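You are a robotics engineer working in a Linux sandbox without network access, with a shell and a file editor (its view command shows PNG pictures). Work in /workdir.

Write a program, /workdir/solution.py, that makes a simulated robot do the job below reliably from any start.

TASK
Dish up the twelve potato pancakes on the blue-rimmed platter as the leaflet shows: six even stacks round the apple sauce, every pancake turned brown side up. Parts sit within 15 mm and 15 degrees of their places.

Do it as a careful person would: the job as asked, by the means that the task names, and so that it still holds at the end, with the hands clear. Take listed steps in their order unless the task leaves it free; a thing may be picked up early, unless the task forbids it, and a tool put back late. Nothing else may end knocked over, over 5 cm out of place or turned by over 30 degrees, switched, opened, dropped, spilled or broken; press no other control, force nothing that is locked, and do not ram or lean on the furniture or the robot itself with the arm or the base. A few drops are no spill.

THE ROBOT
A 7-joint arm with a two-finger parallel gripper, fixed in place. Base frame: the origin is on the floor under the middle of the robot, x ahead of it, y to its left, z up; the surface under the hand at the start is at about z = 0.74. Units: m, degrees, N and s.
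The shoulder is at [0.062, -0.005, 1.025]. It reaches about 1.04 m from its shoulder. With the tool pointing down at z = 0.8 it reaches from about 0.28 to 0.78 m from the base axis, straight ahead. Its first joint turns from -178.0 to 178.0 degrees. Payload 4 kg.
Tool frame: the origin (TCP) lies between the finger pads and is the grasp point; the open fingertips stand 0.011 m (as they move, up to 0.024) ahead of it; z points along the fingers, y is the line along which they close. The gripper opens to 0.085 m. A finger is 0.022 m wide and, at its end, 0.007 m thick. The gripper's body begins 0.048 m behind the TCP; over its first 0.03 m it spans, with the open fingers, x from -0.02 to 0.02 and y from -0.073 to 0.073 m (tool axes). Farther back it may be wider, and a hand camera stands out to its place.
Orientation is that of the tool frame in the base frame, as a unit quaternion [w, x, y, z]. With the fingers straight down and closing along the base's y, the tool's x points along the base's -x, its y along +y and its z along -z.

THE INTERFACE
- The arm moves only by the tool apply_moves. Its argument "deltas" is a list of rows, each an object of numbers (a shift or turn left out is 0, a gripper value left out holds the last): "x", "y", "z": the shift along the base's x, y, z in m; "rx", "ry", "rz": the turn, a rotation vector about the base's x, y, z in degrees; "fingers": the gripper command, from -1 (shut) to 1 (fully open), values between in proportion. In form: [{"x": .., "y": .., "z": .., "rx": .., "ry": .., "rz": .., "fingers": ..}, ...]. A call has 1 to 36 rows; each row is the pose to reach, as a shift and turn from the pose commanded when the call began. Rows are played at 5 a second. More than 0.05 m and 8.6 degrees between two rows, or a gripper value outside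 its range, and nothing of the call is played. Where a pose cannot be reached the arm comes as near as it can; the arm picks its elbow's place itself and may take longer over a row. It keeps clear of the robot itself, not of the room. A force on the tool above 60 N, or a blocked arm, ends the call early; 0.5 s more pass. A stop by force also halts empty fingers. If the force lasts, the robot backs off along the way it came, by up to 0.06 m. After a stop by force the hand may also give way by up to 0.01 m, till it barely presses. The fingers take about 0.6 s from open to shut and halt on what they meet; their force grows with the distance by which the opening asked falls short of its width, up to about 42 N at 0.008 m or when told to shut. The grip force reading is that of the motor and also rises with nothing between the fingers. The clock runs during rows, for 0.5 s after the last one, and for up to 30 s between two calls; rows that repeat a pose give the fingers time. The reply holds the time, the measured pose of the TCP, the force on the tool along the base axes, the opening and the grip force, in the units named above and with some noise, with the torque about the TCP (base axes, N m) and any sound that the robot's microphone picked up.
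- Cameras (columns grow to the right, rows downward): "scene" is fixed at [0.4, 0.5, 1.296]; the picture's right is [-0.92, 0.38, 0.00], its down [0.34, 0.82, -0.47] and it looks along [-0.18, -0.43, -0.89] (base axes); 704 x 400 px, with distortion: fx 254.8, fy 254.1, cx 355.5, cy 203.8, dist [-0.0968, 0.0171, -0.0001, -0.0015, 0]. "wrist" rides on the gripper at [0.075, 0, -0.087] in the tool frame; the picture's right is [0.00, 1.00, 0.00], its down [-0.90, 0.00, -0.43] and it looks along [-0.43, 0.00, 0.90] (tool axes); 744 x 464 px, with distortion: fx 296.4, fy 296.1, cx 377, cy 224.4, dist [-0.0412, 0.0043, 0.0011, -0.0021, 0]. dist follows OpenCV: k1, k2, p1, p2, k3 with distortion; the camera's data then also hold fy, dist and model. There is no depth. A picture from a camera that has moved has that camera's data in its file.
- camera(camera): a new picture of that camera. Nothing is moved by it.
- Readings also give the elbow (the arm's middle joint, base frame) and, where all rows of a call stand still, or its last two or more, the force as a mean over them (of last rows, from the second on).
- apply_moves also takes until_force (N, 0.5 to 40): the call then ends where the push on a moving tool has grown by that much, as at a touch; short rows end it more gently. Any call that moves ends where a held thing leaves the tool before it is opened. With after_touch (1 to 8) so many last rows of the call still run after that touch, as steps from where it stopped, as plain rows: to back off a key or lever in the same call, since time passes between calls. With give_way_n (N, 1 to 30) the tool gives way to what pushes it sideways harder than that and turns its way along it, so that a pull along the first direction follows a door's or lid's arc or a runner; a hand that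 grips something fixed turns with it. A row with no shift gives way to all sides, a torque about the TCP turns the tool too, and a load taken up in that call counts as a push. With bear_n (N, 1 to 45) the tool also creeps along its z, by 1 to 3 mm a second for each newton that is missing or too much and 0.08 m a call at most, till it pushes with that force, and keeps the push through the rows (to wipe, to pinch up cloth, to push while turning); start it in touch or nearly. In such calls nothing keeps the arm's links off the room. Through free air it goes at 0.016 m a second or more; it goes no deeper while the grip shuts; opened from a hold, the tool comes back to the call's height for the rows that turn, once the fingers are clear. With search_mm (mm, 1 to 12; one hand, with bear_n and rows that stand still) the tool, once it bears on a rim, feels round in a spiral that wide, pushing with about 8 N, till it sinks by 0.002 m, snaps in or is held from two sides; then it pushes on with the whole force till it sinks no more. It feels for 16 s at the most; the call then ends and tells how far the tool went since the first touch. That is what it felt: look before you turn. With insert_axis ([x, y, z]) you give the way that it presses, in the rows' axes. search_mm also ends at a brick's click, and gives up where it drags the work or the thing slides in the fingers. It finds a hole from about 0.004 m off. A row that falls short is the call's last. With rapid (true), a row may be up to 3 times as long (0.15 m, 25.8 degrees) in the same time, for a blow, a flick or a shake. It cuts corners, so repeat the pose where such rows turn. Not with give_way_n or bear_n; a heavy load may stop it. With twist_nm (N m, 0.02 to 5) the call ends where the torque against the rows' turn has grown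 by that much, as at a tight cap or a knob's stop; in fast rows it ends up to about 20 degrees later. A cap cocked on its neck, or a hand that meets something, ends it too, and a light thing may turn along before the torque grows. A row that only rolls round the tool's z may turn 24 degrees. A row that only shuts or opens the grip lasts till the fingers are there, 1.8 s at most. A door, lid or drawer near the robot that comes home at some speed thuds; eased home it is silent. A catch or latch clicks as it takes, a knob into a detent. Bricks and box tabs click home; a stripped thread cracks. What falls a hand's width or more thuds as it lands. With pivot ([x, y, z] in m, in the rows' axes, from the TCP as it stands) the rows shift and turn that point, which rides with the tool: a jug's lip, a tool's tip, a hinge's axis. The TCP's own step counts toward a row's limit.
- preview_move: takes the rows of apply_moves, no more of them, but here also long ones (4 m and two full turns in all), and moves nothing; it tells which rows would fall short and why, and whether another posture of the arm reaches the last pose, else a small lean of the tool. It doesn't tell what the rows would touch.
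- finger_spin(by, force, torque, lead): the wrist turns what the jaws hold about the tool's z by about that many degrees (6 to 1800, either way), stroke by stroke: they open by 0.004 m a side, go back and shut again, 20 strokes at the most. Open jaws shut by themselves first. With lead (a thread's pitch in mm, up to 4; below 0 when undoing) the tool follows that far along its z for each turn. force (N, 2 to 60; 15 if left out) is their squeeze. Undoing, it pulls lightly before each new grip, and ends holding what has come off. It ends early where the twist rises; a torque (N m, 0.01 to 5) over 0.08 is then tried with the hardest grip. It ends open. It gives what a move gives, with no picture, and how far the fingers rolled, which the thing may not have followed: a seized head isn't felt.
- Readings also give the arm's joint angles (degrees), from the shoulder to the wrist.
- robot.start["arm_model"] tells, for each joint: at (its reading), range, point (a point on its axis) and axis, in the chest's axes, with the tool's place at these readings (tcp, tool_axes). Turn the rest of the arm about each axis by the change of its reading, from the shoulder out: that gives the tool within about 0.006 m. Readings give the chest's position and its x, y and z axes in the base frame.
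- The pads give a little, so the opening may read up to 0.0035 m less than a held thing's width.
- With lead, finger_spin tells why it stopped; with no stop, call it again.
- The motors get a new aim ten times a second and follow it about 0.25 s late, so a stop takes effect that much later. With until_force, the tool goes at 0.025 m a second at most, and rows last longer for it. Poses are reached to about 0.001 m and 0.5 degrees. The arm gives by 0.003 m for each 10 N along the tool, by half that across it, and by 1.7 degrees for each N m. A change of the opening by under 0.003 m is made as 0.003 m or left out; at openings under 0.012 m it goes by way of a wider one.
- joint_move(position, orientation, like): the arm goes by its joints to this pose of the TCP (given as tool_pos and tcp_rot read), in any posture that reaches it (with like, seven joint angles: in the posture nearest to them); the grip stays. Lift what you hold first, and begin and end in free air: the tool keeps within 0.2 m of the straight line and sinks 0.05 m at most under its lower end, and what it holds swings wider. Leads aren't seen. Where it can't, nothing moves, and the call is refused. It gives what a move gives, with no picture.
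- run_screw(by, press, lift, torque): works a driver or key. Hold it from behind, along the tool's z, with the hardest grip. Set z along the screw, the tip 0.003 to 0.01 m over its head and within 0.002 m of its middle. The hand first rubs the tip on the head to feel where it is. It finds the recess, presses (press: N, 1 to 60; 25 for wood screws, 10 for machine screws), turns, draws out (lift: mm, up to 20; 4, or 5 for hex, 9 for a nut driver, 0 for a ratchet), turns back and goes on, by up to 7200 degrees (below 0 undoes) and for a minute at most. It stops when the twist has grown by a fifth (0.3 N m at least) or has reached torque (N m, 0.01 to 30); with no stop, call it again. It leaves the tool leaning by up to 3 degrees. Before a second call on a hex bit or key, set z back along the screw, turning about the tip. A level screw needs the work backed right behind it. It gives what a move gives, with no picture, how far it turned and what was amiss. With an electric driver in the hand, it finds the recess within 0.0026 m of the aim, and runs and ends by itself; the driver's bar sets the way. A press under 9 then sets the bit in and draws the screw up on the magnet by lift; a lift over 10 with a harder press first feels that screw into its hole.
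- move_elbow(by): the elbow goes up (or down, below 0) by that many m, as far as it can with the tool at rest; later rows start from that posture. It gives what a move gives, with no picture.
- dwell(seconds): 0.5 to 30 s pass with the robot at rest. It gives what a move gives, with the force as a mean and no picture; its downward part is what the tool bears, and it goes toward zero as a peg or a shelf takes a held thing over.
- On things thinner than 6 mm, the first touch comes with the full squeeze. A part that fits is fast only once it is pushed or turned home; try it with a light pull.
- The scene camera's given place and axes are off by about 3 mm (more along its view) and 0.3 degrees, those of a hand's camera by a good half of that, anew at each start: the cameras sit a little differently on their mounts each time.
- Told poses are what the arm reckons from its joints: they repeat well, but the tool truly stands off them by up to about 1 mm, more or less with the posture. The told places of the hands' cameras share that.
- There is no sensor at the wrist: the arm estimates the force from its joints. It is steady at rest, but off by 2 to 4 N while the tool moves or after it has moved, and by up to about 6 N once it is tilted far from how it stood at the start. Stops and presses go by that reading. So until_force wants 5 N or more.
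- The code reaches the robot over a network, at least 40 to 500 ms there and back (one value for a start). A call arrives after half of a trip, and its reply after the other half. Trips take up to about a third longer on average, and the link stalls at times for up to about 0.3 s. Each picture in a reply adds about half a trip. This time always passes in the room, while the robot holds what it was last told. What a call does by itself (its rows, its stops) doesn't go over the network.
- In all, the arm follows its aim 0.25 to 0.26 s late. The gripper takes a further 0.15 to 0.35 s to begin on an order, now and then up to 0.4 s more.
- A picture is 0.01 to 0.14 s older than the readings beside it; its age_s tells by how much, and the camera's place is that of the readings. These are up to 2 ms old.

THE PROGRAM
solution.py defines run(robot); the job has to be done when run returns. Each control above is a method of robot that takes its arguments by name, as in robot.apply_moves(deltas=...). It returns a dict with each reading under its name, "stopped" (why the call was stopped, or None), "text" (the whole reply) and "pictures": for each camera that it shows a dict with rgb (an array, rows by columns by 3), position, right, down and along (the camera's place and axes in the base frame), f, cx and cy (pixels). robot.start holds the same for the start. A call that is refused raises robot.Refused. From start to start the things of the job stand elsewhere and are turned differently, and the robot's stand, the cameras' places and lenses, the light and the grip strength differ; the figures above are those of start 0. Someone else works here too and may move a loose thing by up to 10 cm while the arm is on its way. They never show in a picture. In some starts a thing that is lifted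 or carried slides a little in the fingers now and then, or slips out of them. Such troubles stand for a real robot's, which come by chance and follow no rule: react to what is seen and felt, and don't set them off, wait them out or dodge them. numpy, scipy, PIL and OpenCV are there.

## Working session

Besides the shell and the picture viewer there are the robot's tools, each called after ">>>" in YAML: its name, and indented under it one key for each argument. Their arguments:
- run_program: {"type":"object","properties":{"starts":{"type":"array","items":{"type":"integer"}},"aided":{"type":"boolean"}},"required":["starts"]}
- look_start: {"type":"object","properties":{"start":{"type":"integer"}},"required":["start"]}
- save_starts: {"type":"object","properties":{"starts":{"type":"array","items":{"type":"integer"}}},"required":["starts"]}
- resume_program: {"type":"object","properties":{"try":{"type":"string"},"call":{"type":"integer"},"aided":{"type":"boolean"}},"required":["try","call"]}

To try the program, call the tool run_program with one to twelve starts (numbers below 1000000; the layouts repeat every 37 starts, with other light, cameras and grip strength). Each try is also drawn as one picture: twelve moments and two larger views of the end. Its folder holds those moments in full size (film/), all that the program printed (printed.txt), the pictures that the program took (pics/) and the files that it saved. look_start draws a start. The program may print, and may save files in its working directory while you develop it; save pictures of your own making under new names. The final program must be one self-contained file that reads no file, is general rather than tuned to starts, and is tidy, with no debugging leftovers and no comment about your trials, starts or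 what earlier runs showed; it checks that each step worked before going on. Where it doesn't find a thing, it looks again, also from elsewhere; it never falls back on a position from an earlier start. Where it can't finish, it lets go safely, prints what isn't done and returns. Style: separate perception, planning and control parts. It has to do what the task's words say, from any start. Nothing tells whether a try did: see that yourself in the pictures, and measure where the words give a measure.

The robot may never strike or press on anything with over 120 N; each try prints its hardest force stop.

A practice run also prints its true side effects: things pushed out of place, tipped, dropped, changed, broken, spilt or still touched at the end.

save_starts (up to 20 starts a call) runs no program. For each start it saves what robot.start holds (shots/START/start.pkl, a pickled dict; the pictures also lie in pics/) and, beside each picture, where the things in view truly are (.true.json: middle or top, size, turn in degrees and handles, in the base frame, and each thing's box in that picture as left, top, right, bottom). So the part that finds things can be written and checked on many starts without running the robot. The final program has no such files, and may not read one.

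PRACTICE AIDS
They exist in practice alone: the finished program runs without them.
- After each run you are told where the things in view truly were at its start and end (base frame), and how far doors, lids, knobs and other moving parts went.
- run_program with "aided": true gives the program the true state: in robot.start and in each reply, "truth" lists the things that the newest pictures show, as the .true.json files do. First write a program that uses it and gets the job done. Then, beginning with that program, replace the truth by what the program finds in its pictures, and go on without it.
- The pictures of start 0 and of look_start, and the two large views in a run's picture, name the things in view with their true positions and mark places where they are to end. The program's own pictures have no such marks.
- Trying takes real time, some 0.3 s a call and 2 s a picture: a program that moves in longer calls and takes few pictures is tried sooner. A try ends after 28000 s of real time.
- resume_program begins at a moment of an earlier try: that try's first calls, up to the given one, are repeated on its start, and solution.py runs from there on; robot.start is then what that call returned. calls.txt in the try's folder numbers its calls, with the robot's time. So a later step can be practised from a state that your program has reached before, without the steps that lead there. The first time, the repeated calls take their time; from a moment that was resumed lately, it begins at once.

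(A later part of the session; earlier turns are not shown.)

```bash
cd /workdir && cat my/src/2_planning.py my/src/3_control.py
```

```text
# ============================================================================
# Planning
# ============================================================================

CARRY_HEIGHT = TABLE + 0.078        # of a carried pancake's middle
CUP_CARRY_HEIGHT = TABLE + 0.08
RELEASE_GAP = 0.002
TURN_OVER = 114.0                   # well past upright, so that the pancake tips the right way
TIP_DISTANCE = 0.018                # it lands this much nearer to the wrist than it was let go
PLACE_TOLERANCE = 0.008
TOUCHING = 2 * CAKE_RADIUS + 0.004  # between the middles of two pancakes
CARRY_COST = 8.0                    # for each m that a thing is carried
HEADINGS = np.arange(0.0, 360.0, 10.0)


class Arm:
    """Kinematics.  Planned postures keep the third joint at zero, so that the elbow stays up."""

    def __init__(self, start):
        model = start["arm_model"]
        points = np.vstack([model["point"], model["tcp"]]) @ start["chest axes"] + start["chest position"]
        self.shoulder = at_height(points[0], points[1][2])
        self.upper, self.fore, self.hand = np.linalg.norm(np.diff(points[[1, 3, 5, 7]], axis=0), axis=1)
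        self.limits = np.array(model["range"], float)

    def pose(self, posture):
        upper = Rotation.from_euler("ZY", posture[..., :2], degrees=True)
        fore = upper * Rotation.from_euler("ZY", posture[..., 2:4] * [-1, 1], degrees=True)
        hand = fore * Rotation.from_euler("ZYZ", posture[..., 4:] * [-1, 1, -1] + [0, 0, 180], degrees=True)
        place = self.shoulder + self.upper * upper.apply(UP) + self.fore * fore.apply(UP) + self.hand * hand.apply(UP)
        return Pose(place, hand.as_matrix())

    def postures(self, poses):
        """For n poses, the 2 n postures: first with the wrist bent one way, then the other way."""
        wrist = poses.place - self.hand * poses.axes[..., 2] - self.shoulder
        stretch = (np.sum(wrist ** 2, axis=-1) - self.upper ** 2 - self.fore ** 2) / (2 * self.upper * self.fore)
        elbow = np.arccos(np.clip(stretch, -1, 1))
        lean = angle_between(unit(wrist), UP) - np.degrees(
            np.arctan2(self.fore * np.sin(elbow), self.upper + self.fore * np.cos(elbow)))
        base, elbow = heading_of(wrist), np.degrees(elbow)
        fore = Rotation.from_euler("ZY", np.c_[base, lean + elbow], degrees=True)
        rest = fore.inv().as_matrix() @ poses.axes
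        one_way = np.c_[base, lean, 0 * base, elbow, -heading_of(rest[..., 2]),
                        angle_between(rest[..., 2], UP), heading_of(rest[:, 2])]
        other_way = one_way * [1, 1, 1, 1, 1, -1, 1] + [0, 0, 0, 0, 180, 0, 180]
        return (np.vstack([one_way, other_way]) + 180) % 360 - 180

    def strain(self, postures):
        """A cost that grows near joint limits and a straight wrist; infinite where too near a limit."""
        margin = np.minimum(postures - self.limits[:, 0], self.limits[:, 1] - postures)
        cost = (2 * np.exp(-margin / 10).sum(axis=-1) + np.exp(-(postures[..., 3] - 20) / 12)
                + 1.5 * np.exp(-np.abs(postures[..., 5]) / 12))
        return np.where((margin.min(axis=-1) > 5) & (postures[..., 3] > 20), cost, np.inf)

    def brought_to(self, posture, place):
        """The posture with the same wrist angles whose tool comes nearest to `place`."""
        free = [0, 1, 3]
        low, high = self.limits[free, 0] + 6, self.limits[free, 1] - 6

        def changed(angles):
            result = posture.copy()
            result[free] = angles
            return result

        fit = least_squares(lambda angles: 1000 * (self.pose(changed(angles)).place - place),
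                            np.clip(posture[free], low, high), bounds=(low, high), xtol=1e-4)
        return changed(fit.x)


def effort(one_posture, other_posture, loaded=False):
    """A cost for moving between postures; bending the wrist the other way swings the hand wide."""
    swings = one_posture[..., 5] * other_posture[..., 5] < 0
    return np.linalg.norm(one_posture - other_posture, axis=-1) / 200 + swings * (5.0 if loaded else 0.5)


def surface_points(parts, spacing):
    """The corners of convex parts, and points between them about `spacing` apart."""
    share = np.linspace(0, 1, 9)[:, None, None, None]
    between = np.vstack([(share * part[:, None] + (1 - share) * part).reshape(-1, 3) for part in parts])
    _, kept = np.unique(np.rint(between / spacing), axis=0, return_index=True)
    return np.vstack([*parts, between[kept]])


@cache
def hand_points():
    """Points on the fingers, and on the rest of the hand, both open and closed on a pancake."""
    openings = (OPEN, CLOSED_ON_CAKE)
    fingers = surface_points([part for opening in openings for part in finger_parts(opening)], 0.008)
    knuckles = surface_points([part for opening in openings for part in knuckle_parts(opening)], 0.02)
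    return fingers, np.vstack([knuckles, surface_points(wrist_parts(), 0.035)])


def outside(*excesses):
    """Signed distance from a solid, given by how far a point exceeds it in each direction."""
    excesses = np.array(excesses)
    return np.linalg.norm(np.maximum(excesses, 0), axis=0) + np.minimum(excesses.max(axis=0), 0)


def gaps_to_things(scene, poses, points):
    """For each thing in the scene (rows) and each pose (columns), the least distance of the tool's points."""
    points = poses.to_base(points)
    z = points[..., 2]
    robot_stand = outside(points[..., 0] - 0.02, np.abs(points[..., 1]) - 0.3)
    gaps = [z - TABLE, robot_stand]
    if scene.platter is not None:
        radial = level_distance(points, scene.platter)
        gaps.append(np.minimum(outside(radial - PLATTER_RADIUS, z - PLATTER_FLOOR),
                               outside(np.abs(radial - 0.126) - 0.01, z - PLATTER_RIM)))
    for rack in scene.racks:
        gaps.append(outside(*np.moveaxis(np.abs(rack.local(points)) - RACK_HALF, -1, 0), z - RACK_TOP))
    if scene.cup is not None:
        gaps.append(outside(level_distance(points, scene.cup) - CUP_RADIUS, z - scene.cup[2] - CUP_HEIGHT / 2))
    if scene.leaflet is not None:
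        behind, aside = np.moveaxis(scene.leaflet.local(points), -1, 0)
        lean = np.radians(LEAFLET_LEAN)
        gaps.append(outside((z - TABLE) * np.sin(lean) - behind * np.cos(lean), behind - LEAFLET_DEPTH,
                            np.abs(aside) - LEAFLET_HALF_WIDTH, z - TABLE - LEAFLET_HEIGHT) - 0.015)
    for cake in scene.pancakes:
        if level_distance(poses.place, cake.centre).min() < 0.25:
            offset = points - cake.centre
            axial = offset @ cake.normal
            radial = np.sqrt(np.maximum(np.sum(offset ** 2, axis=-1) - axial ** 2, 0))
            height = cake.layers * CAKE_THICKNESS
            gaps.append(outside(radial - CAKE_RADIUS, np.abs(axial + (height - CAKE_THICKNESS) / 2) - height / 2))
    return np.array([gap.min(axis=-1) for gap in gaps])


def crowding(scene, poses):
    """A cost that grows as the hand comes near to things; infinite where it would touch."""
    fingers, body = (gaps_to_things(scene, poses, points) for points in hand_points())
    cost = 3 * np.exp(-np.maximum(fingers, 0) / 0.004).sum(axis=0) + 3 * np.exp(-np.maximum(body, 0) / 0.007).sum(axis=0)
    return np.where((fingers.min(axis=0) > 0.0007) & (body.min(axis=0) > 0.005), cost, np.inf)


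@dataclass
class Stop:
    """A pose at which the fingers close or open, the posture above it, and the cost of using it."""
    pose: Pose
    hover: np.ndarray
    cost: np.ndarray

    def __getitem__(self, index):
        return Stop(self.pose[index], self.hover[index], self.cost[index])


@dataclass
class Goal:
    """Places where a held thing may come to rest; with `wires`, it is to be turned over on a rack."""
    places: np.ndarray
    on_platter: bool
    wires: np.ndarray = None


def rated_stops(arm, scene, hold, centres, axes, extra_cost=0.0):
    """The usable stops among those that put the held thing's middle at `centres` with these tool axes."""
    poses = Pose(centres - axes @ hold.centre, axes)
    rise = np.maximum((CUP_CARRY_HEIGHT if hold.is_cup else CARRY_HEIGHT) - centres[..., 2:], 0.045)
    low, hover = arm.postures(poses), arm.postures(poses.shifted(rise * UP))
    cost = (arm.strain(low) + arm.strain(hover) + 2 * effort(low, hover)).reshape(2, -1) + extra_cost
    in_reach = np.isfinite(cost).any(axis=0)
    if in_reach.any():
        cost[:, in_reach] += crowding(scene, poses[in_reach])
    usable = np.flatnonzero(np.isfinite(cost))
    return Stop(poses[usable % len(axes)], hover[usable], cost.ravel()[usable])


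def cake_hold(tilt, depth):
    """The hold whose pads reach `depth` past the pancake's mid-plane and press across its middle."""
    sin, cos = np.sin(np.radians(abs(tilt))), np.cos(np.radians(tilt))
    half_chord = min(depth / max(sin, 1e-6), 2 * PAD_HALF_WIDTH) / 2
    return Hold(np.array([np.sign(tilt) * (half_chord - PAD_HALF_WIDTH), 0.0,
                          fingertip(CLOSED_ON_CAKE) - (depth - half_chord * sin) / cos]), tilt)


def grasp_stops(arm, scene, hold, centre, normal):
    first, second = plane_axes(normal)
    axes = np.c_[first, second, normal] @ hand_axes(HEADINGS, hold.tilt)
    return rated_stops(arm, scene, hold, centre, axes)


def release_stops(arm, scene, hold, goal, gap=RELEASE_GAP):
    headings = np.tile(HEADINGS, len(goal.places))
    centres = np.repeat(goal.places, len(HEADINGS), axis=0) + gap * UP
    tilt, extra_cost = hold.tilt, 0.0
    if goal.wires is not None:
        tilt = hold.tilt - np.sign(hold.tilt) * TURN_OVER
        centres += np.sign(tilt) * TIP_DISTANCE * bearing(headings) + 0.022 * UP
        along_wires = np.abs(np.sin(np.radians(headings - np.repeat(goal.wires, len(HEADINGS)))))
        extra_cost = 2.0 * (along_wires > 0.9)
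    return rated_stops(arm, scene, hold, centres, hand_axes(headings, tilt), extra_cost)


def plan_pick(arm, scene, posture, centre, normal, holds, goal, luck):
    """The cheapest (grasp, hold) that also allows a release at the goal, or None.

    `holds` are (hold, cost) pairs; `luck` gives costs to add, so that a retry differs.
    """
    best_cost, best = np.inf, None
    for hold, hold_cost in holds:
        grasps = grasp_stops(arm, scene, hold, centre, normal)
        releases = release_stops(arm, scene, hold, goal) if len(grasps.cost) else grasps
        if len(releases.cost):
            onward = np.min(releases.cost + CARRY_COST * level_distance(releases.pose.place, centre)
                            + effort(grasps.hover[:, None], releases.hover, loaded=True), axis=1)
            costs = hold_cost + grasps.cost + effort(posture, grasps.hover) / 2 + onward + luck(len(onward))
            if costs.min() < best_cost:
                best_cost, best = costs.min(), (grasps[np.argmin(costs)], hold)
    return best


def plan_cup(arm, scene, posture, luck):
    """(grasp, hold, goal) that take the cup to the platter's middle, or None."""
    goal = Goal(np.array([scene.platter + CUP_HEIGHT / 2 * UP]), on_platter=True)
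    holds = []
    for tilt in np.arange(0.0, 51.0, 10.0):
        hold = Hold(np.zeros(3), tilt, is_cup=True)
        holds.append((replace(hold, centre=np.array([0.0, 0.0, 0.008]) - 0.008 * hold.normal), tilt / 40))
    pick = plan_pick(arm, scene.without(scene.cup), posture, scene.cup, UP, holds, goal, luck)
    return pick and (*pick, goal)


def plan_pancake(arm, scene, posture, cake, luck):
    """(grasp, hold, goal): serve the pancake if possible, else turn it over, else move it; or None."""
    rest = scene.without(cake)
    depths = [(0.0045, 0.0), (0.002, 3.0)] + [(0.0065, -2.0)] * bool(cake.tilt > 8 or scene.on_platter(cake.centre))
    level = [(cake_hold(tilt, depth), (tilt / 30) ** 2 + shallow) for tilt in np.arange(-50.0, 51.0, 10.0)
             for depth, shallow in depths]
    steep = [(cake_hold(tilt, 0.0047), 0.0) for tilt in (-60.0, -50.0, -45.0, 50.0, 55.0, 60.0)]
    brown = cake.normal if cake.brown_up else -cake.normal
    slots, spots = open_slots(rest, cake.centre), free_rack_spots(rest, cake.centre)
    elsewhere = Goal(free_rack_spots(scene, cake.centre).places, on_platter=False)
    ways = [(brown, level, slots), (brown, level, elsewhere), (-brown, steep, spots), (-brown, level, elsewhere)]
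    for normal, holds, goal in ways:
        if normal[2] > -0.3 and len(goal.places):
            pick = plan_pick(arm, rest, posture, cake.centre, normal, holds, goal, luck)
            if pick:
                return (*pick, goal)
    return None


def plan_release(arm, scene, posture, hold, goal):
    """The cheapest stop at which to let go, from a little higher if the hand needs that."""
    for gap in (RELEASE_GAP, 0.004, 0.007) if len(goal.places) else ():
        stops = release_stops(arm, scene, hold, goal, gap)
        if len(stops.cost):
            way = level_distance(stops.pose.place, arm.pose(posture).place)
            return stops[np.argmin(stops.cost + CARRY_COST * way + effort(posture, stops.hover, loaded=True))]
    raise Setback("no way to put the load down")


def slot_places(scene):
    """Where the six stacks belong; two lie on the leaflet's left-to-right line, as it shows."""
    outward = heading_of(scene.platter) if scene.leaflet is None else scene.leaflet.heading
    return scene.platter + RING_RADIUS * bearing(outward + 90 + 360 / STACKS * np.arange(STACKS))


def is_served(scene, cake):
    return (cake.brown_up and cake.tilt < 8 and cake.layers <= LAYERS
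            and np.linalg.norm(cake.skew) < PLACE_TOLERANCE
            and level_distance(slot_places(scene), cake.centre).min() < PLACE_TOLERANCE)


def cup_is_served(scene):
    return scene.cup is not None and level_distance(scene.cup, scene.platter) < PLACE_TOLERANCE


def open_slots(scene, near):
    """The two nearest open places of the lowest layer that is not complete."""
    places = []
    for slot in slot_places(scene):
        there = [cake for cake in scene.pancakes if level_distance(cake.centres, slot).min() < TOUCHING]
        if not there:
            places.append((0, slot))
        elif len(there) == 1 and is_served(scene, there[0]):
            places.append((there[0].layers, at_height((slot + there[0].centre) / 2, slot[2])))
        else:
            places.append((0, None))
    layer = min(layers for layers, _ in places)
    places = [place + (layer + 0.5) * CAKE_THICKNESS * UP for layers, place in places
              if layers == layer < LAYERS and place is not None and cup_is_served(scene)]
    return Goal(np.array(sorted(places, key=lambda place: level_distance(place, near))[:2]), on_platter=True)


def free_rack_spots(scene, near):
    """Up to two roomy places on each rack, well inside its frame."""
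    places, wires = [], []
    local = np.mgrid[-0.09:0.091:0.01, -0.04:0.041:0.01].reshape(2, -1).T
    for rack in scene.racks:
        spots = (rack.centre + local @ bearing(rack.heading + np.array([0.0, 90.0]))
                 + (RACK_TOP - TABLE + CAKE_THICKNESS / 2) * UP)
        room = np.min([level_distance(spots, cake.centre) for cake in scene.pancakes]
                      + [np.full(len(spots), 0.11)], axis=0)
        merit = np.where(room > 0.075, room - 0.1 * level_distance(spots, near) - 0.2 * np.abs(local[:, 1]), -np.inf)
        for _ in range(2):
            if np.isfinite(merit.max()):
                places.append(spots[np.argmax(merit)])
                wires.append(rack.heading + 90)
                merit[level_distance(spots, places[-1]) < 0.06] = -np.inf
    return Goal(np.array(places), on_platter=False, wires=np.array(wires))


def next_pancake(scene, failures):
    """Strays on or against the platter come first, then brown sides, then pale ones; None if all are served.

    Served pancakes have to make room for a stray that could not be taken from between them.
    """
    def rank(cake):
        distance = level_distance(cake.centre, scene.platter)
        in_the_way = distance < PLATTER_RADIUS + CAKE_RADIUS
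        return (not in_the_way, failures(cake.centre), -cake.centre[2] * in_the_way,
                cake.misfit > DOUBTFUL_MISFIT, not cake.brown_up, distance)

    strays = [cake for cake in scene.pancakes if not is_served(scene, cake)]
    neighbours = [cake for stray in strays if failures(stray.centre) > 2
                  for cake in scene.pancakes if level_distance(cake.centre, stray.centre) < TOUCHING]
    return min(strays + neighbours, key=rank, default=None)


def plan_look(arm, scene, posture, target, distance, sight=-UP, baseline=0.0):
    """A posture for a picture of `target` along about `sight`, with room to go `baseline` to the right."""
    turns, tilts = np.mgrid[-60:61:15, -15:66:5].reshape(2, -1)
    axes = hand_axes(heading_of(target - arm.shoulder) + turns, tilts)
    sights = axes @ unit(np.array([-0.27, 0.0, 1.0]))
    middle = Pose(target - distance * sights - axes @ CAMERA_IN_TOOL, axes)
    ends = [middle.shifted(side * baseline / 2 * axes[..., 1]) for side in (-1, 1)]
    first, last = (arm.postures(end) for end in ends)
    body = np.vstack(hand_points())
    clear = np.minimum(*(gaps_to_things(scene, end, body).min(axis=0) for end in ends)) > 0.04
    cost = (arm.strain(first) + arm.strain(last) + effort(first, last) + effort(posture, first)
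            + np.tile(np.where(clear, (angle_between(sights, sight) / 15) ** 2 + (turns / 50) ** 2, np.inf), 2))
    if not np.isfinite(cost.min()):
        raise Setback("no pose to look from")
    return first[np.argmin(cost)]


def plan_route(arm, scene, start, end, hold, depth=0):
    """Postures to pass so that moves by the joints keep clear of things, and keep a load low and off the sauce."""
    share = np.linspace(0, 1, 25)[:, None]
    postures = start + share * (end - start)
    path = arm.pose(postures)
    first, last = path.place[[0, -1]] - arm.shoulder
    radii = np.interp(share, [0, 1], np.linalg.norm([first[:2], last[:2]], axis=1))
    arc = arm.shoulder + radii * bearing(np.interp(share[:, 0], [0, 1], [heading_of(first), heading_of(last)]))
    arc[:, 2] += np.interp(share[:, 0], [0, 1], [first[2], last[2]])
    points = np.vstack([*hand_points(), *([hold.rim()] if hold else [])])
    gaps = gaps_to_things(scene, path, points).min(axis=0)
    faults = [min(0.022, gaps[0] - 0.004, gaps[-1] - 0.004) - gaps]
    if depth < 3:
        faults += [np.linalg.norm(path.place - arc, axis=1) - (0.05 if hold else 0.12),
                   min(path.place[[0, -1], 2]) - path.place[:, 2] - 0.035]
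    spares_sauce = hold and scene.cup is not None and depth < 3
    if spares_sauce:
        to_cup = level_distance(path.place, scene.cup)
        faults.append(min(0.062, to_cup[0] - 0.005, to_cup[-1] - 0.005) - to_cup)
    fault = np.max(faults, axis=0)
    if fault.max() <= 0:
        return [end]
    if depth == 5:
        raise Setback("no clear way for the arm")
    worst = np.clip(np.argmax(fault), 6, 18)
    place = arc[worst]
    if spares_sauce and level_distance(place, scene.cup) < 0.09:
        place = at_height(scene.cup[:2] + 0.09 * unit(place[:2] - scene.cup[:2]), place[2])
    via = clear_posture(arm, scene, postures[worst], place, points)
    return (plan_route(arm, scene, start, via, hold, depth + 1)
            + plan_route(arm, scene, via, end, hold, depth + 1))


def clear_posture(arm, scene, like, place, points):
    """A posture with the wrist angles of `like` that keeps the tool's points clear, at or near `place`."""
    outward = unit(at_height(place - arm.shoulder, 0.0))
    shifts = [rise * UP + out * outward for rise in (0.0, 0.01, 0.02, 0.04, 0.07, 0.11, 0.16)
              for out in (0.0, -0.05, 0.05, -0.1, -0.16)]
    tried = []
    for shift in sorted(shifts, key=np.linalg.norm):
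        posture = arm.brought_to(like, place + shift)
        tried.append((gaps_to_things(scene, arm.pose(posture[None]), points).min(), posture))
        if tried[-1][0] > 0.03:
            break
    return max(tried, key=lambda result: result[0])[1]

# ============================================================================
# Control
# ============================================================================

CAKE_GRIP_OPENING = 0.0515      # squeezes with about 3 N, too little to crush a pancake
CUP_GRIP_OPENING = 0.052
HOLDING_FORCE = 0.55
TOUCH_FORCE, BUMP_FORCE = 5.0, 12.0


class Hand:
    """Moves the arm and the fingers, and checks from the readings that they did as told."""

    def __init__(self, robot):
        self.robot = robot
        self.reading = robot.start
        self.hold = None

    @property
    def pose(self):
        axes = Rotation.from_quat(np.roll(self.reading["tcp_rot"], -1)).as_matrix()
        return Pose(np.array(self.reading["tool_pos"], float), axes)

    @property
    def posture(self):
        return np.array(self.reading["joint angles"], float)

    def picture(self):
        picture = self.robot.camera(camera="wrist")["pictures"]["wrist"]
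        return View(picture, self.pose, self.reading["opening"])

    def _call(self, control, **arguments):
        self.reading = control(**arguments)
        if self.hold and not self._feels_load():
            self.hold = None
            raise Setback("the load slipped out of the fingers")

    def _feels_load(self):
        """Whether something is between the pads; a faint grip force is read again, since it is noisy."""
        forces = [self.reading["grasp_force"]]
        while len(forces) < 3 and np.mean(forces) < 2 * HOLDING_FORCE:
            self.reading = self.robot.dwell(seconds=0.5)
            forces.append(self.reading["grasp_force"])
        return np.mean(forces) > HOLDING_FORCE

    def _miss(self, goal):
        """How far the tool is from `goal`; a degree counts as a millimetre."""
        turn = Rotation.from_matrix(goal.axes @ self.pose.axes.T).magnitude()
        return max(np.linalg.norm(goal.place - self.pose.place), np.degrees(turn) / 1000)

    def _play(self, goal, shares, **options):
        """Go the given shares of the straight way to `goal`, one per row."""
        turn = Rotation.from_matrix(goal.axes @ self.pose.axes.T).as_rotvec(degrees=True)
        way = np.r_[goal.place - self.pose.place, turn]
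        rows = [dict(zip(("x", "y", "z", "rx", "ry", "rz"), map(float, share * way))) for share in shares]
        self._call(self.robot.apply_moves, deltas=rows, **options)

    def slide(self, goal, stride=0.02, tolerance=0.006):
        """Go straight to `goal`, starting and stopping gently."""
        for _ in range(4):
            turn = np.degrees(Rotation.from_matrix(goal.axes @ self.pose.axes.T).magnitude())
            rows = 2 + int(max(np.linalg.norm(goal.place - self.pose.place) / stride, turn / 4.0))
            shares = (1 - np.cos(np.pi * np.arange(1, rows + 1) / rows)) / 2
            self._play(goal, [*shares[:35], shares[:35][-1]])
            if self._miss(goal) < tolerance:
                return
        raise Setback("the arm fell short of a pose")

    def swing(self, posture, goal):
        """Go by the joints to `posture`, whose pose is `goal`; go straight there if that is refused."""
        orientation = np.roll(Rotation.from_matrix(goal.axes).as_quat(), 1)
        for _ in range(4):
            try:
                self._call(self.robot.joint_move, position=goal.place.tolist(),
                           orientation=orientation.tolist(), like=posture.tolist())
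            except self.robot.Refused:
                self.slide(goal)
            if self._miss(goal) < 0.008:
                return
        raise Setback("the arm fell short of a posture")

    def _descend(self, goal, step, until_force):
        """Go down to `goal` in rows of `step` m or till a touch; give the distance left.

        The force estimate jumps as the arm sets off, so a stop counts as a touch only
        if the push stays or if the next attempt gets no farther.
        """
        left, push = np.linalg.norm(goal.place - self.pose.place), self.reading["force"][2]
        for attempt in range(6):
            remaining = np.r_[np.arange(left - step, 0, -step), 0, 0]
            self._play(goal, (1 - remaining / max(left, 1e-6))[:36], until_force=until_force)
            before, left = left, np.linalg.norm(goal.place - self.pose.place)
            pushed = "force" in (self.reading["stopped"] or "") and self.reading["force"][2] - push > 0.7 * until_force
            if left < 0.0015 or pushed or (attempt and before - left < 0.001):
                break
        return left

    def approach(self, goal):
        """Go down to `goal` through what should be free air."""
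        if self._descend(goal, 0.005, BUMP_FORCE) > 0.003:
            raise Setback("the hand met something on its way down")

    def creep(self, goal):
        """Go down slowly to `goal` or till a light touch; give the distance left."""
        return self._descend(goal, 0.0012, TOUCH_FORCE)

    def rise(self, z):
        if self.pose.place[2] < z - 0.003:
            self.slide(Pose(at_height(self.pose.place, z), self.pose.axes), stride=0.012)

    def set_opening(self, opening):
        self._call(self.robot.apply_moves, deltas=[{"fingers": 2 * opening / FULL_OPENING - 1}] * 4)

    def open(self):
        self.hold = None
        for _ in range(3):
            if abs(self.reading["opening"] - OPEN) > 0.0025:
                self.set_opening(OPEN)

    def _settle(self):
        """Wait till the fingers, which may bounce on soft food, have come to rest."""
        readings = [self.reading]
        for _ in range(12):
            self.reading = self.robot.dwell(seconds=0.5)
            readings = readings[-2:] + [self.reading]
            openings, forces = ([reading[name] for reading in readings] for name in ("opening", "grasp_force"))
            if len(readings) == 3 and np.ptp(openings) < 0.0007 and np.ptp(forces) < 1.5:
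                return

    def grip(self, hold):
        """Close on the cup firmly, or on a pancake lightly; it is never squeezed any tighter."""
        height = self.pose.place[2]
        self.set_opening(CUP_GRIP_OPENING if hold.is_cup else CAKE_GRIP_OPENING)
        self._settle()
        if not self._feels_load() or self.pose.place[2] > height + 0.0027:
            raise Setback("the fingers got no proper grip")
        self.hold = hold
```

```bash
cd /workdir && cat my/src/4_job.py; cat my/dev.py; cat my/sab.py; tail -c 1500 solution.py
```

```text
# ============================================================================
# The job
# ============================================================================

MOST_STEPS = 60
MOST_FAILURES_AT_A_PLACE = 5
MOST_SEARCHES = 4
SAME_PLACE = 0.03
LONGEST_LEG = 130.0     # of any joint in one move


class Job:
    """Looks, decides on one step from what it sees, does it, and looks again."""

    def __init__(self, robot):
        self.hand = Hand(robot)
        self.arm = Arm(robot.start)
        self.scene = Scene()
        self.start_views = [View(picture, self.hand.pose) if name == "wrist" else View(picture)
                            for name, picture in robot.start["pictures"].items()]
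        self.failed_at = []
        self.working_at = None
        self.searches = 0
        self.chance = np.random.default_rng(0)

    # ---- moving ----

    def travel(self, posture):
        start = self.hand.posture
        for via in plan_route(self.arm, self.scene, start, posture, self.hand.hold):
            legs = 1 + int(np.abs(via - start).max() / LONGEST_LEG)
            for leg in np.linspace(start, via, legs + 1)[1:]:
                self.hand.swing(leg, self.arm.pose(leg))
            start = via

    def hover_over(self, stop):
        if self.hand.hold and self.hand.hold.is_cup:
            self.hand.slide(self.arm.pose(stop.hover), stride=0.015)
        else:
            self.travel(stop.hover)

    def rise_from(self, stop):
        self.hand.rise(self.arm.pose(stop.hover).place[2])

    # ---- looking ----

    def view_of(self, target, distance):
        self.travel(plan_look(self.arm, self.scene, self.hand.posture, target, distance))
        return self.hand.picture()

    def view_pair(self, target, distance):
        """Two pictures from places side by side; after failures here, from a slant."""
        slant = 0.4 * bearing(self.chance.uniform(0, 360)) * (self.failures(target) > 1)
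        self.travel(plan_look(self.arm, self.scene, self.hand.posture, target, distance, unit(slant - UP), 0.12))
        first = self.hand.picture()
        self.hand.slide(self.hand.pose.shifted(0.12 * self.hand.pose.axes[:, 1]), tolerance=0.03)
        return [first, self.hand.picture()]

    def locate_platter(self):
        """From the first pictures if they show it; else look round till it is seen."""
        views, self.start_views = self.start_views, []
        for heading in (None, 15.0, 55.0, -25.0, -60.0):
            if heading is not None:
                views = [self.view_of(at_height(0.58 * bearing(heading), TABLE), 0.48)]
            for view in views:
                platter = find_platter([view], [0.5, 0.0], 0.55)
                if platter is not None:
                    return platter
        raise Setback("the platter is not to be seen")

    def survey(self):
        """Look over the whole table and believe only what is seen; each search looks from elsewhere."""
        scene = self.scene
        if scene.platter is None:
            scene.platter = self.locate_platter()
        outward = heading_of(scene.platter - self.arm.shoulder) if scene.leaflet is None else scene.leaflet.heading
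        aims = np.array([(0.02, -0.33), (0.0, -0.12), (0.18, 0.0), (0.0, 0.12), (0.02, 0.33)])
        if self.searches:
            aims = np.vstack([aims, (-0.15, 0.25), (-0.15, -0.25)]) + self.chance.uniform(-0.08, 0.08, (7, 2))
        views = [self.view_of(scene.platter + aim @ bearing(outward + np.array([0.0, 90.0])), 0.44) for aim in aims]
        scene.platter = find_platter(views, scene.platter, 0.2)
        if scene.platter is None:
            raise Setback("the platter is not where it was")
        scene.leaflet = scene.leaflet or find_leaflet(views, scene.platter)
        scene.racks = []
        for _ in range(2):
            rack = find_rack(views, scene.platter, 0.45, [scene.platter] + [rack.centre for rack in scene.racks])
            scene.racks += [rack] if rack else []
        scene.pancakes, scene.cup = find_food(views, scene.platter, 0.6 if self.searches else 0.52, scene)
        if scene.cup is None or scene.on_platter(scene.cup):
            self.inspect_platter()

    def update(self, views, near, reach):
        """Replace what is believed round `near` by what the views show; the platter only from above it."""
        scene = self.scene

        def counts(place):
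            return level_distance(near, scene.platter) < PLATTER_RADIUS or not scene.on_platter(place)

        def in_plain_view(place):
            return (counts(place) and level_distance(place, near) < reach
                    and min(view.shows(place) for view in views) > 0.85)

        def apart(cake, others):
            return all(level_distance(cake.centre, other.centre) > 0.04 for other in others)

        found, cup = find_food(views, near, reach + 0.02, scene)
        sure, unsure = ([cake for cake in found if counts(cake.centre) and (cake.seen_by > 1) == twice]
                        for twice in (True, False))
        kept = [old for old in scene.pancakes if apart(old, sure) and not in_plain_view(old.centre)]
        scene.pancakes = sure + kept + [cake for cake in unsure if apart(cake, kept)]
        if (cup is not None and counts(cup)) or (scene.cup is not None and in_plain_view(scene.cup)):
            scene.cup = cup

    def inspect_platter(self):
        views = self.view_pair(self.scene.platter - 0.005 * unit(self.scene.platter * [1, 1, 0]), 0.32)
        platter = find_platter(views, self.scene.platter, 0.12)
        if platter is None:
            raise Setback("the platter is not where it was")
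        self.scene.platter = platter
        self.update(views, platter, PLATTER_RADIUS)

    # ---- handling ----

    def failures(self, place):
        return sum(level_distance(place, other) < SAME_PLACE for other in self.failed_at)

    def luck(self, count):
        return self.chance.uniform(0, 1.5 * self.failures(self.working_at), count)

    def pick(self, thing, grasp, hold):
        """Take the pancake or the cup, after a last look from just above it."""
        self.hover_over(grasp)
        self.hand.approach(grasp.pose.shifted((0.03 if hold.is_cup else 0.017) * UP))
        if not lies_as_believed(self.hand.picture(), thing):
            raise Setback("the thing to take is not where it was seen")
        if self.hand.creep(grasp.pose) > 0.0025:
            raise Setback("the fingers met something on their way down")
        self.hand.grip(hold)
        self.scene = self.scene.without(thing)
        self.rise_from(grasp)

    def bring_over(self, goal):
        """Carry the load to above the goal, allowing for its sliding between the pads; give the stop."""
        hand = self.hand
        for attempt in range(3):
            stop = plan_release(self.arm, self.scene, hand.posture, hand.hold, goal)
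            self.hover_over(stop)
            view = hand.picture()
            if goal.on_platter and platter_has_moved(view, self.scene.platter):
                raise Setback("the platter is not where it was")
            seen = None if hand.hold.is_cup or attempt == 2 else fit_in_hand(view, hand.pose, hand.hold)
            if seen is None or (np.linalg.norm(seen.centre - hand.hold.centre) < 0.005
                                and abs(seen.tilt - hand.hold.tilt) < 10):
                return stop
            hand.hold = seen

    def put_down(self, goal):
        hand, is_cup = self.hand, self.hand.hold.is_cup
        stop = self.bring_over(goal)
        hand.approach(stop.pose.shifted(0.014 * UP))
        if hand.creep(stop.pose.shifted(-RELEASE_GAP * is_cup * UP)) > 0.008:
            raise Setback("the load met something on its way down")
        place = min(goal.places, key=lambda place: level_distance(place, stop.pose.place))
        hand.open()
        self.rise_from(stop)
        self.scene = replace(self.scene, cup=place) if is_cup else self.scene.with_pancake_at(place)

    def move_cup(self):
        self.working_at = self.scene.cup
        self.update(self.view_pair(self.scene.cup, 0.26), self.scene.cup, 0.13)
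        if self.scene.cup is None:
            raise Setback("the cup is not where it was seen")
        if not cup_is_served(self.scene):
            self.carry_out(self.scene.cup, plan_cup(self.arm, self.scene, self.hand.posture, self.luck))

    def move_pancake(self, believed):
        self.working_at = believed.centre
        self.update(self.view_pair(believed.centre, 0.25), believed.centre, 0.13)
        cake = min(self.scene.pancakes, key=lambda cake: level_distance(cake.centre, believed.centre), default=None)
        if cake is None or level_distance(cake.centre, believed.centre) > 0.04:
            raise Setback("a pancake is not where it was seen")
        if is_served(self.scene, believed) or not is_served(self.scene, cake):
            self.carry_out(cake, plan_pancake(self.arm, self.scene, self.hand.posture, cake, self.luck))

    def carry_out(self, thing, plan):
        if plan is None:
            raise Setback("no way to take hold")
        grasp, hold, goal = plan
        self.pick(thing, grasp, hold)
        self.put_down(goal)
        self.failed_at = [place for place in self.failed_at if level_distance(place, self.working_at) > SAME_PLACE]
        if goal.on_platter or self.scene.on_platter(grasp.pose.place):
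            self.inspect_platter()

    def free_hand(self):
        """Put down safely whatever is held, and lift the open hand clear."""
        hand = self.hand
        try:
            if hand.hold:
                hand.rise(CARRY_HEIGHT + 0.01)
                spots = free_rack_spots(self.scene, hand.pose.place)
                lift = (CUP_HEIGHT - CAKE_THICKNESS) / 2 * hand.hold.is_cup
                self.put_down(Goal(spots.places.reshape(-1, 3) + lift * UP, on_platter=False))
        except Setback:
            if hand.hold:
                lowest = hand.pose.to_base(hand.hold.rim())[:, 2].min()
                hand.creep(hand.pose.shifted((TABLE - lowest) * UP))
        hand.open()
        hand.rise(CARRY_HEIGHT + 0.04)

    # ---- deciding ----

    def undone(self):
        """What is not yet as the leaflet shows, in words."""
        scene = self.scene
        if scene.platter is None:
            return ["the platter was not found"]
        served = sum(cake.layers for cake in scene.pancakes if is_served(scene, cake))
        missing = [] if cup_is_served(scene) else ["the apple sauce is not in the middle of the platter"]
        if served != STACKS * LAYERS:
            missing.append(f"{served} of {STACKS * LAYERS} pancakes are in their places, brown side up")
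        return missing

    def step(self):
        """Do the next thing that needs doing; False if nothing more can be tried."""
        scene = self.scene
        cake = next_pancake(scene, self.failures)
        if cake and self.failures(cake.centre) >= MOST_FAILURES_AT_A_PLACE:
            cake = None
        cup_waits = scene.cup is not None and not cup_is_served(scene)
        setting_unknown = self.searches < 2 and (scene.leaflet is None or len(scene.racks) < 2)
        if setting_unknown or scene.cup is None or not (cake or cup_waits):
            if self.searches == MOST_SEARCHES:
                return False
            self.searches += 1
            self.survey()
        elif cup_waits and not (cake and level_distance(cake.centre, scene.platter) < CUP_RADIUS + CAKE_RADIUS + 0.01):
            if self.failures(scene.cup) >= MOST_FAILURES_AT_A_PLACE:
                return False
            self.move_cup()
        else:
            self.move_pancake(cake)
        return True

    def run(self):
        in_doubt = True
        for _ in range(MOST_STEPS):
            self.working_at = None
            try:
                if in_doubt:
                    self.free_hand()
                    self.survey()
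                    in_doubt = False
                if not self.undone() or not self.step():
                    break
            except (Setback, self.hand.robot.Refused) as setback:
                print(f"Looking again, because {setback}.")
                self.failed_at += [] if self.working_at is None else [self.working_at]
                in_doubt = True
        with suppress(Setback, self.hand.robot.Refused):
            self.free_hand()
        undone = self.undone()
        print("Not done: " + "; ".join(undone) + "." if undone else "Done: six stacks round the apple sauce.")


def run(robot):
    Job(robot).run()


# ---- development wrapper ----
import pickle, time, traceback, sys
np.set_printoptions(precision=1, suppress=True, linewidth=250)
_log = open('log.txt', 'w', buffering=1); _rec = []; _T = {'t': [], 'time': 0, 'n': 0}
def L(*a): print('%d %.0fs' % (_T['n'], _T['time']), *a, file=_log)
def _near(name, c):
    T = [t for t in _T['t'] if name in t['name'] and level_distance(t['centre'], c) < 0.15]
    return min(T, key=lambda t: np.linalg.norm(np.subtract(t['centre'], c))) if T else None
class _Spy:
    def __init__(s, r): s.r = r; s.start = r.start; s.Refused = r.Refused; s.last = r.start
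    def __getattr__(s, name):
        def f(**k):
            try: o = getattr(s.r, name)(**k)
            except s.r.Refused as e:
                L('REFUSED', name, e, k); raise
            _T['n'] += 1
            if name == 'camera':
                _T['t'] = o.get('truth', []); c = dict(o['pictures']['wrist']); c.pop('rgb')
                _rec.append(dict(n=_T['n'], cam=c, truth=_T['t'], reading={a: b for a, b in s.last.items() if a not in ('pictures', 'truth')}, caller=[x.name for x in traceback.extract_stack()[-6:-1]]))
            else:
                s.last = o; _T['time'] = o['time_s']
                extra = ''
                if name == 'joint_move': extra = 'dq %.0f err %s' % (np.abs(np.subtract(o['joint angles'], k['like'])).max(), 1000 * np.subtract(o['tool_pos'], k['position']))
                L('  .', [x.name for x in traceback.extract_stack()[:-1] if x.name[0] != '_'][-1], o['tool_pos'], np.rint(o['joint angles']).astype(int), 'F', o['force'], 'op', o['opening'], o['grasp_force'], extra, (o['stopped'] or '')[:60])
            return o
        return f
def _wrap(name, show):
    g = globals(); f = g[name]
    def w(*a, **k):
        t = time.time(); r = f(*a, **k); L(name, show(r, *a), '(%.1fs)' % (time.time() - t)); return r
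    g[name] = w
def _cake(c):
    t = _near('fried', c.centre)
    return '\n      %s L%d %s tilt %.0f mis %.2f v%d sk%.0f' % (1000 * c.centre, c.layers, 'B' if c.brown_up else 'P', c.tilt, c.misfit, c.seen_by, 1000 * np.linalg.norm(c.skew)) + (' err %s tilt %s' % (1000 * (c.centre - t['centre']), t['tilt']) if t else '')
def _err(name, c):
    if c is None: return None
    t = _near(name, c); return '%s err %s' % (1000 * c, 1000 * (c - t['centre'])[:2] if t else '')
def _plan(r, *a): return None if r is None else 'hd %.0f tilt %.0f holdtilt %.0f cost %.1f %s %s' % (heading_of(r[0].pose.axes[:, 1]) + 90, np.degrees(np.arccos(-r[0].pose.axes[2, 2])), r[1].tilt, r[0].cost, 'platter' if r[2].on_platter else 'TURN' if r[2].wires is not None else 'PARK', 1000 * r[0].pose.place)
def _inhand(r, view, tool, hold):
    c = tool.place + tool.axes @ hold.centre; t = _near('fried', c)
    return '%s' % (None if r is None else np.r_[1000 * (r.centre - hold.centre), r.tilt - hold.tilt]) + (' true %s tilt %s' % (1000 * (t['centre'] - c) @ tool.axes, t['tilt']) if t else '')
_wrap('find_food', lambda r, *a: 'cup %s' % _err('sauce cup', r[1]) + ''.join(map(_cake, r[0])))
_wrap('find_platter', lambda r, *a: _err('round platter', r)); _wrap('find_rack', lambda r, *a: r and _err('rack', r.centre)); _wrap('find_leaflet', lambda r, *a: r and '%s %.0f' % (1000 * r.centre, r.heading))
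_wrap('plan_cup', _plan); _wrap('plan_pancake', _plan); _wrap('lies_as_believed', lambda r, *a: r); _wrap('fit_in_hand', _inhand); _wrap('platter_has_moved', lambda r, *a: r)
_wrap('plan_release', lambda r, *a: 'hd %.0f cost %.1f %s' % (heading_of(r.pose.axes[:, 1]) + 90, r.cost, 1000 * r.pose.place))
_print = print
def print(*a, **k):
    if 'file' not in k: L('SAY', *a)
    _print(*a, **k)
def run(robot):
    job = Job(_Spy(robot))
    try: job.run()
    except Exception: L(traceback.format_exc()); print(traceback.format_exc()[-600:])
    finally: pickle.dump(_rec, open('rec.pkl', 'wb'))
    T = _T['t']; P = [t for t in T if t['name'] == 'round platter']
    if P:
        p = np.array(P[0]['centre']); lf = job.scene.leaflet.heading if job.scene.leaflet else 0
        slots = p + 0.0805 * bearing(round(lf / 45) * 45 + 90 + 60 * np.arange(6.0))
        C = [t for t in T if 'fried' in t['name']]
        print('EVAL n', len(C), 'worst mm %.0f' % max([0] + [1000 * level_distance(slots, np.array(t['centre'])).min() for t in C]), 'tilts', max([0] + [t['tilt'] for t in C]), 'z', sorted({round(t['centre'][2], 3) for t in C}), 'cup', [round(1000 * level_distance(p, np.array(t['centre']))) for t in T if 'sauce cup' in t['name']], 'time', _T['time'])

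# ---- saboteur ----
_rng = np.random.default_rng(SEED); _drops = [0]
_swing = Hand.swing
def _bad_swing(self, posture, goal):
    job = _JOB[0]
    if self.hold and not self.hold.is_cup and _drops[0] < MOST_DROPS and job.scene.on_platter(goal.place) and goal.place[2] < 0.86 and _rng.random() < P_DROP:
        _drops[0] += 1
        _swing(self, posture, goal)
        back = _rng.uniform(0.008, 0.05) * bearing(_rng.uniform(0, 360))
        if level_distance(goal.place + back, job.scene.platter) < 0.045: back = -back
        self.slide(self.pose.shifted(back))
        L('SABOTAGE', 1000 * back)
        self.robot.apply_moves(deltas=[{'fingers': 0.6}] * 3); self.robot.dwell(seconds=0.5)
        self.robot.apply_moves(deltas=[{'fingers': 2 * CAKE_GRIP_OPENING / 0.085 - 1}] * 3)
    _swing(self, posture, goal)
Hand.swing = _bad_swing
_JOB = []; _init = Job.__init__
def _init2(self, robot): _JOB.append(self); _init(self, robot)
Job.__init__ = _init2
e.leaflet else 0
        slots = p + 0.0805 * bearing(round(lf / 45) * 45 + 90 + 60 * np.arange(6.0))
        C = [t for t in T if 'fried' in t['name']]
        print('EVAL n', len(C), 'worst mm %.0f' % max([0] + [1000 * level_distance(slots, np.array(t['centre'])).min() for t in C]), 'tilts', max([0] + [t['tilt'] for t in C]), 'z', sorted({round(t['centre'][2], 3) for t in C}), 'cup', [round(1000 * level_distance(p, np.array(t['centre']))) for t in T if 'sauce cup' in t['name']], 'time', _T['time'])
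SEED=None;MOST_DROPS=5;P_DROP=0.4

# ---- saboteur ----
_rng = np.random.default_rng(SEED); _drops = [0]
_swing = Hand.swing
def _bad_swing(self, posture, goal):
    job = _JOB[0]
    if self.hold and not self.hold.is_cup and _drops[0] < MOST_DROPS and job.scene.on_platter(goal.place) and goal.place[2] < 0.86 and _rng.random() < P_DROP:
        _drops[0] += 1
        _swing(self, posture, goal)
        back = _rng.uniform(0.008, 0.05) * bearing(_rng.uniform(0, 360))
        if level_distance(goal.place + back, job.scene.platter) < 0.045: back = -back
        self.slide(self.pose.shifted(back))
        L('SABOTAGE', 1000 * back)
        self.robot.apply_moves(deltas=[{'fingers': 0.6}] * 3); self.robot.dwell(seconds=0.5)
        self.robot.apply_moves(deltas=[{'fingers': 2 * CAKE_GRIP_OPENING / 0.085 - 1}] * 3)
    _swing(self, posture, goal)
Hand.swing = _bad_swing
_JOB = []; _init = Job.__init__
def _init2(self, robot): _JOB.append(self); _init(self, robot)
Job.__init__ = _init2
```

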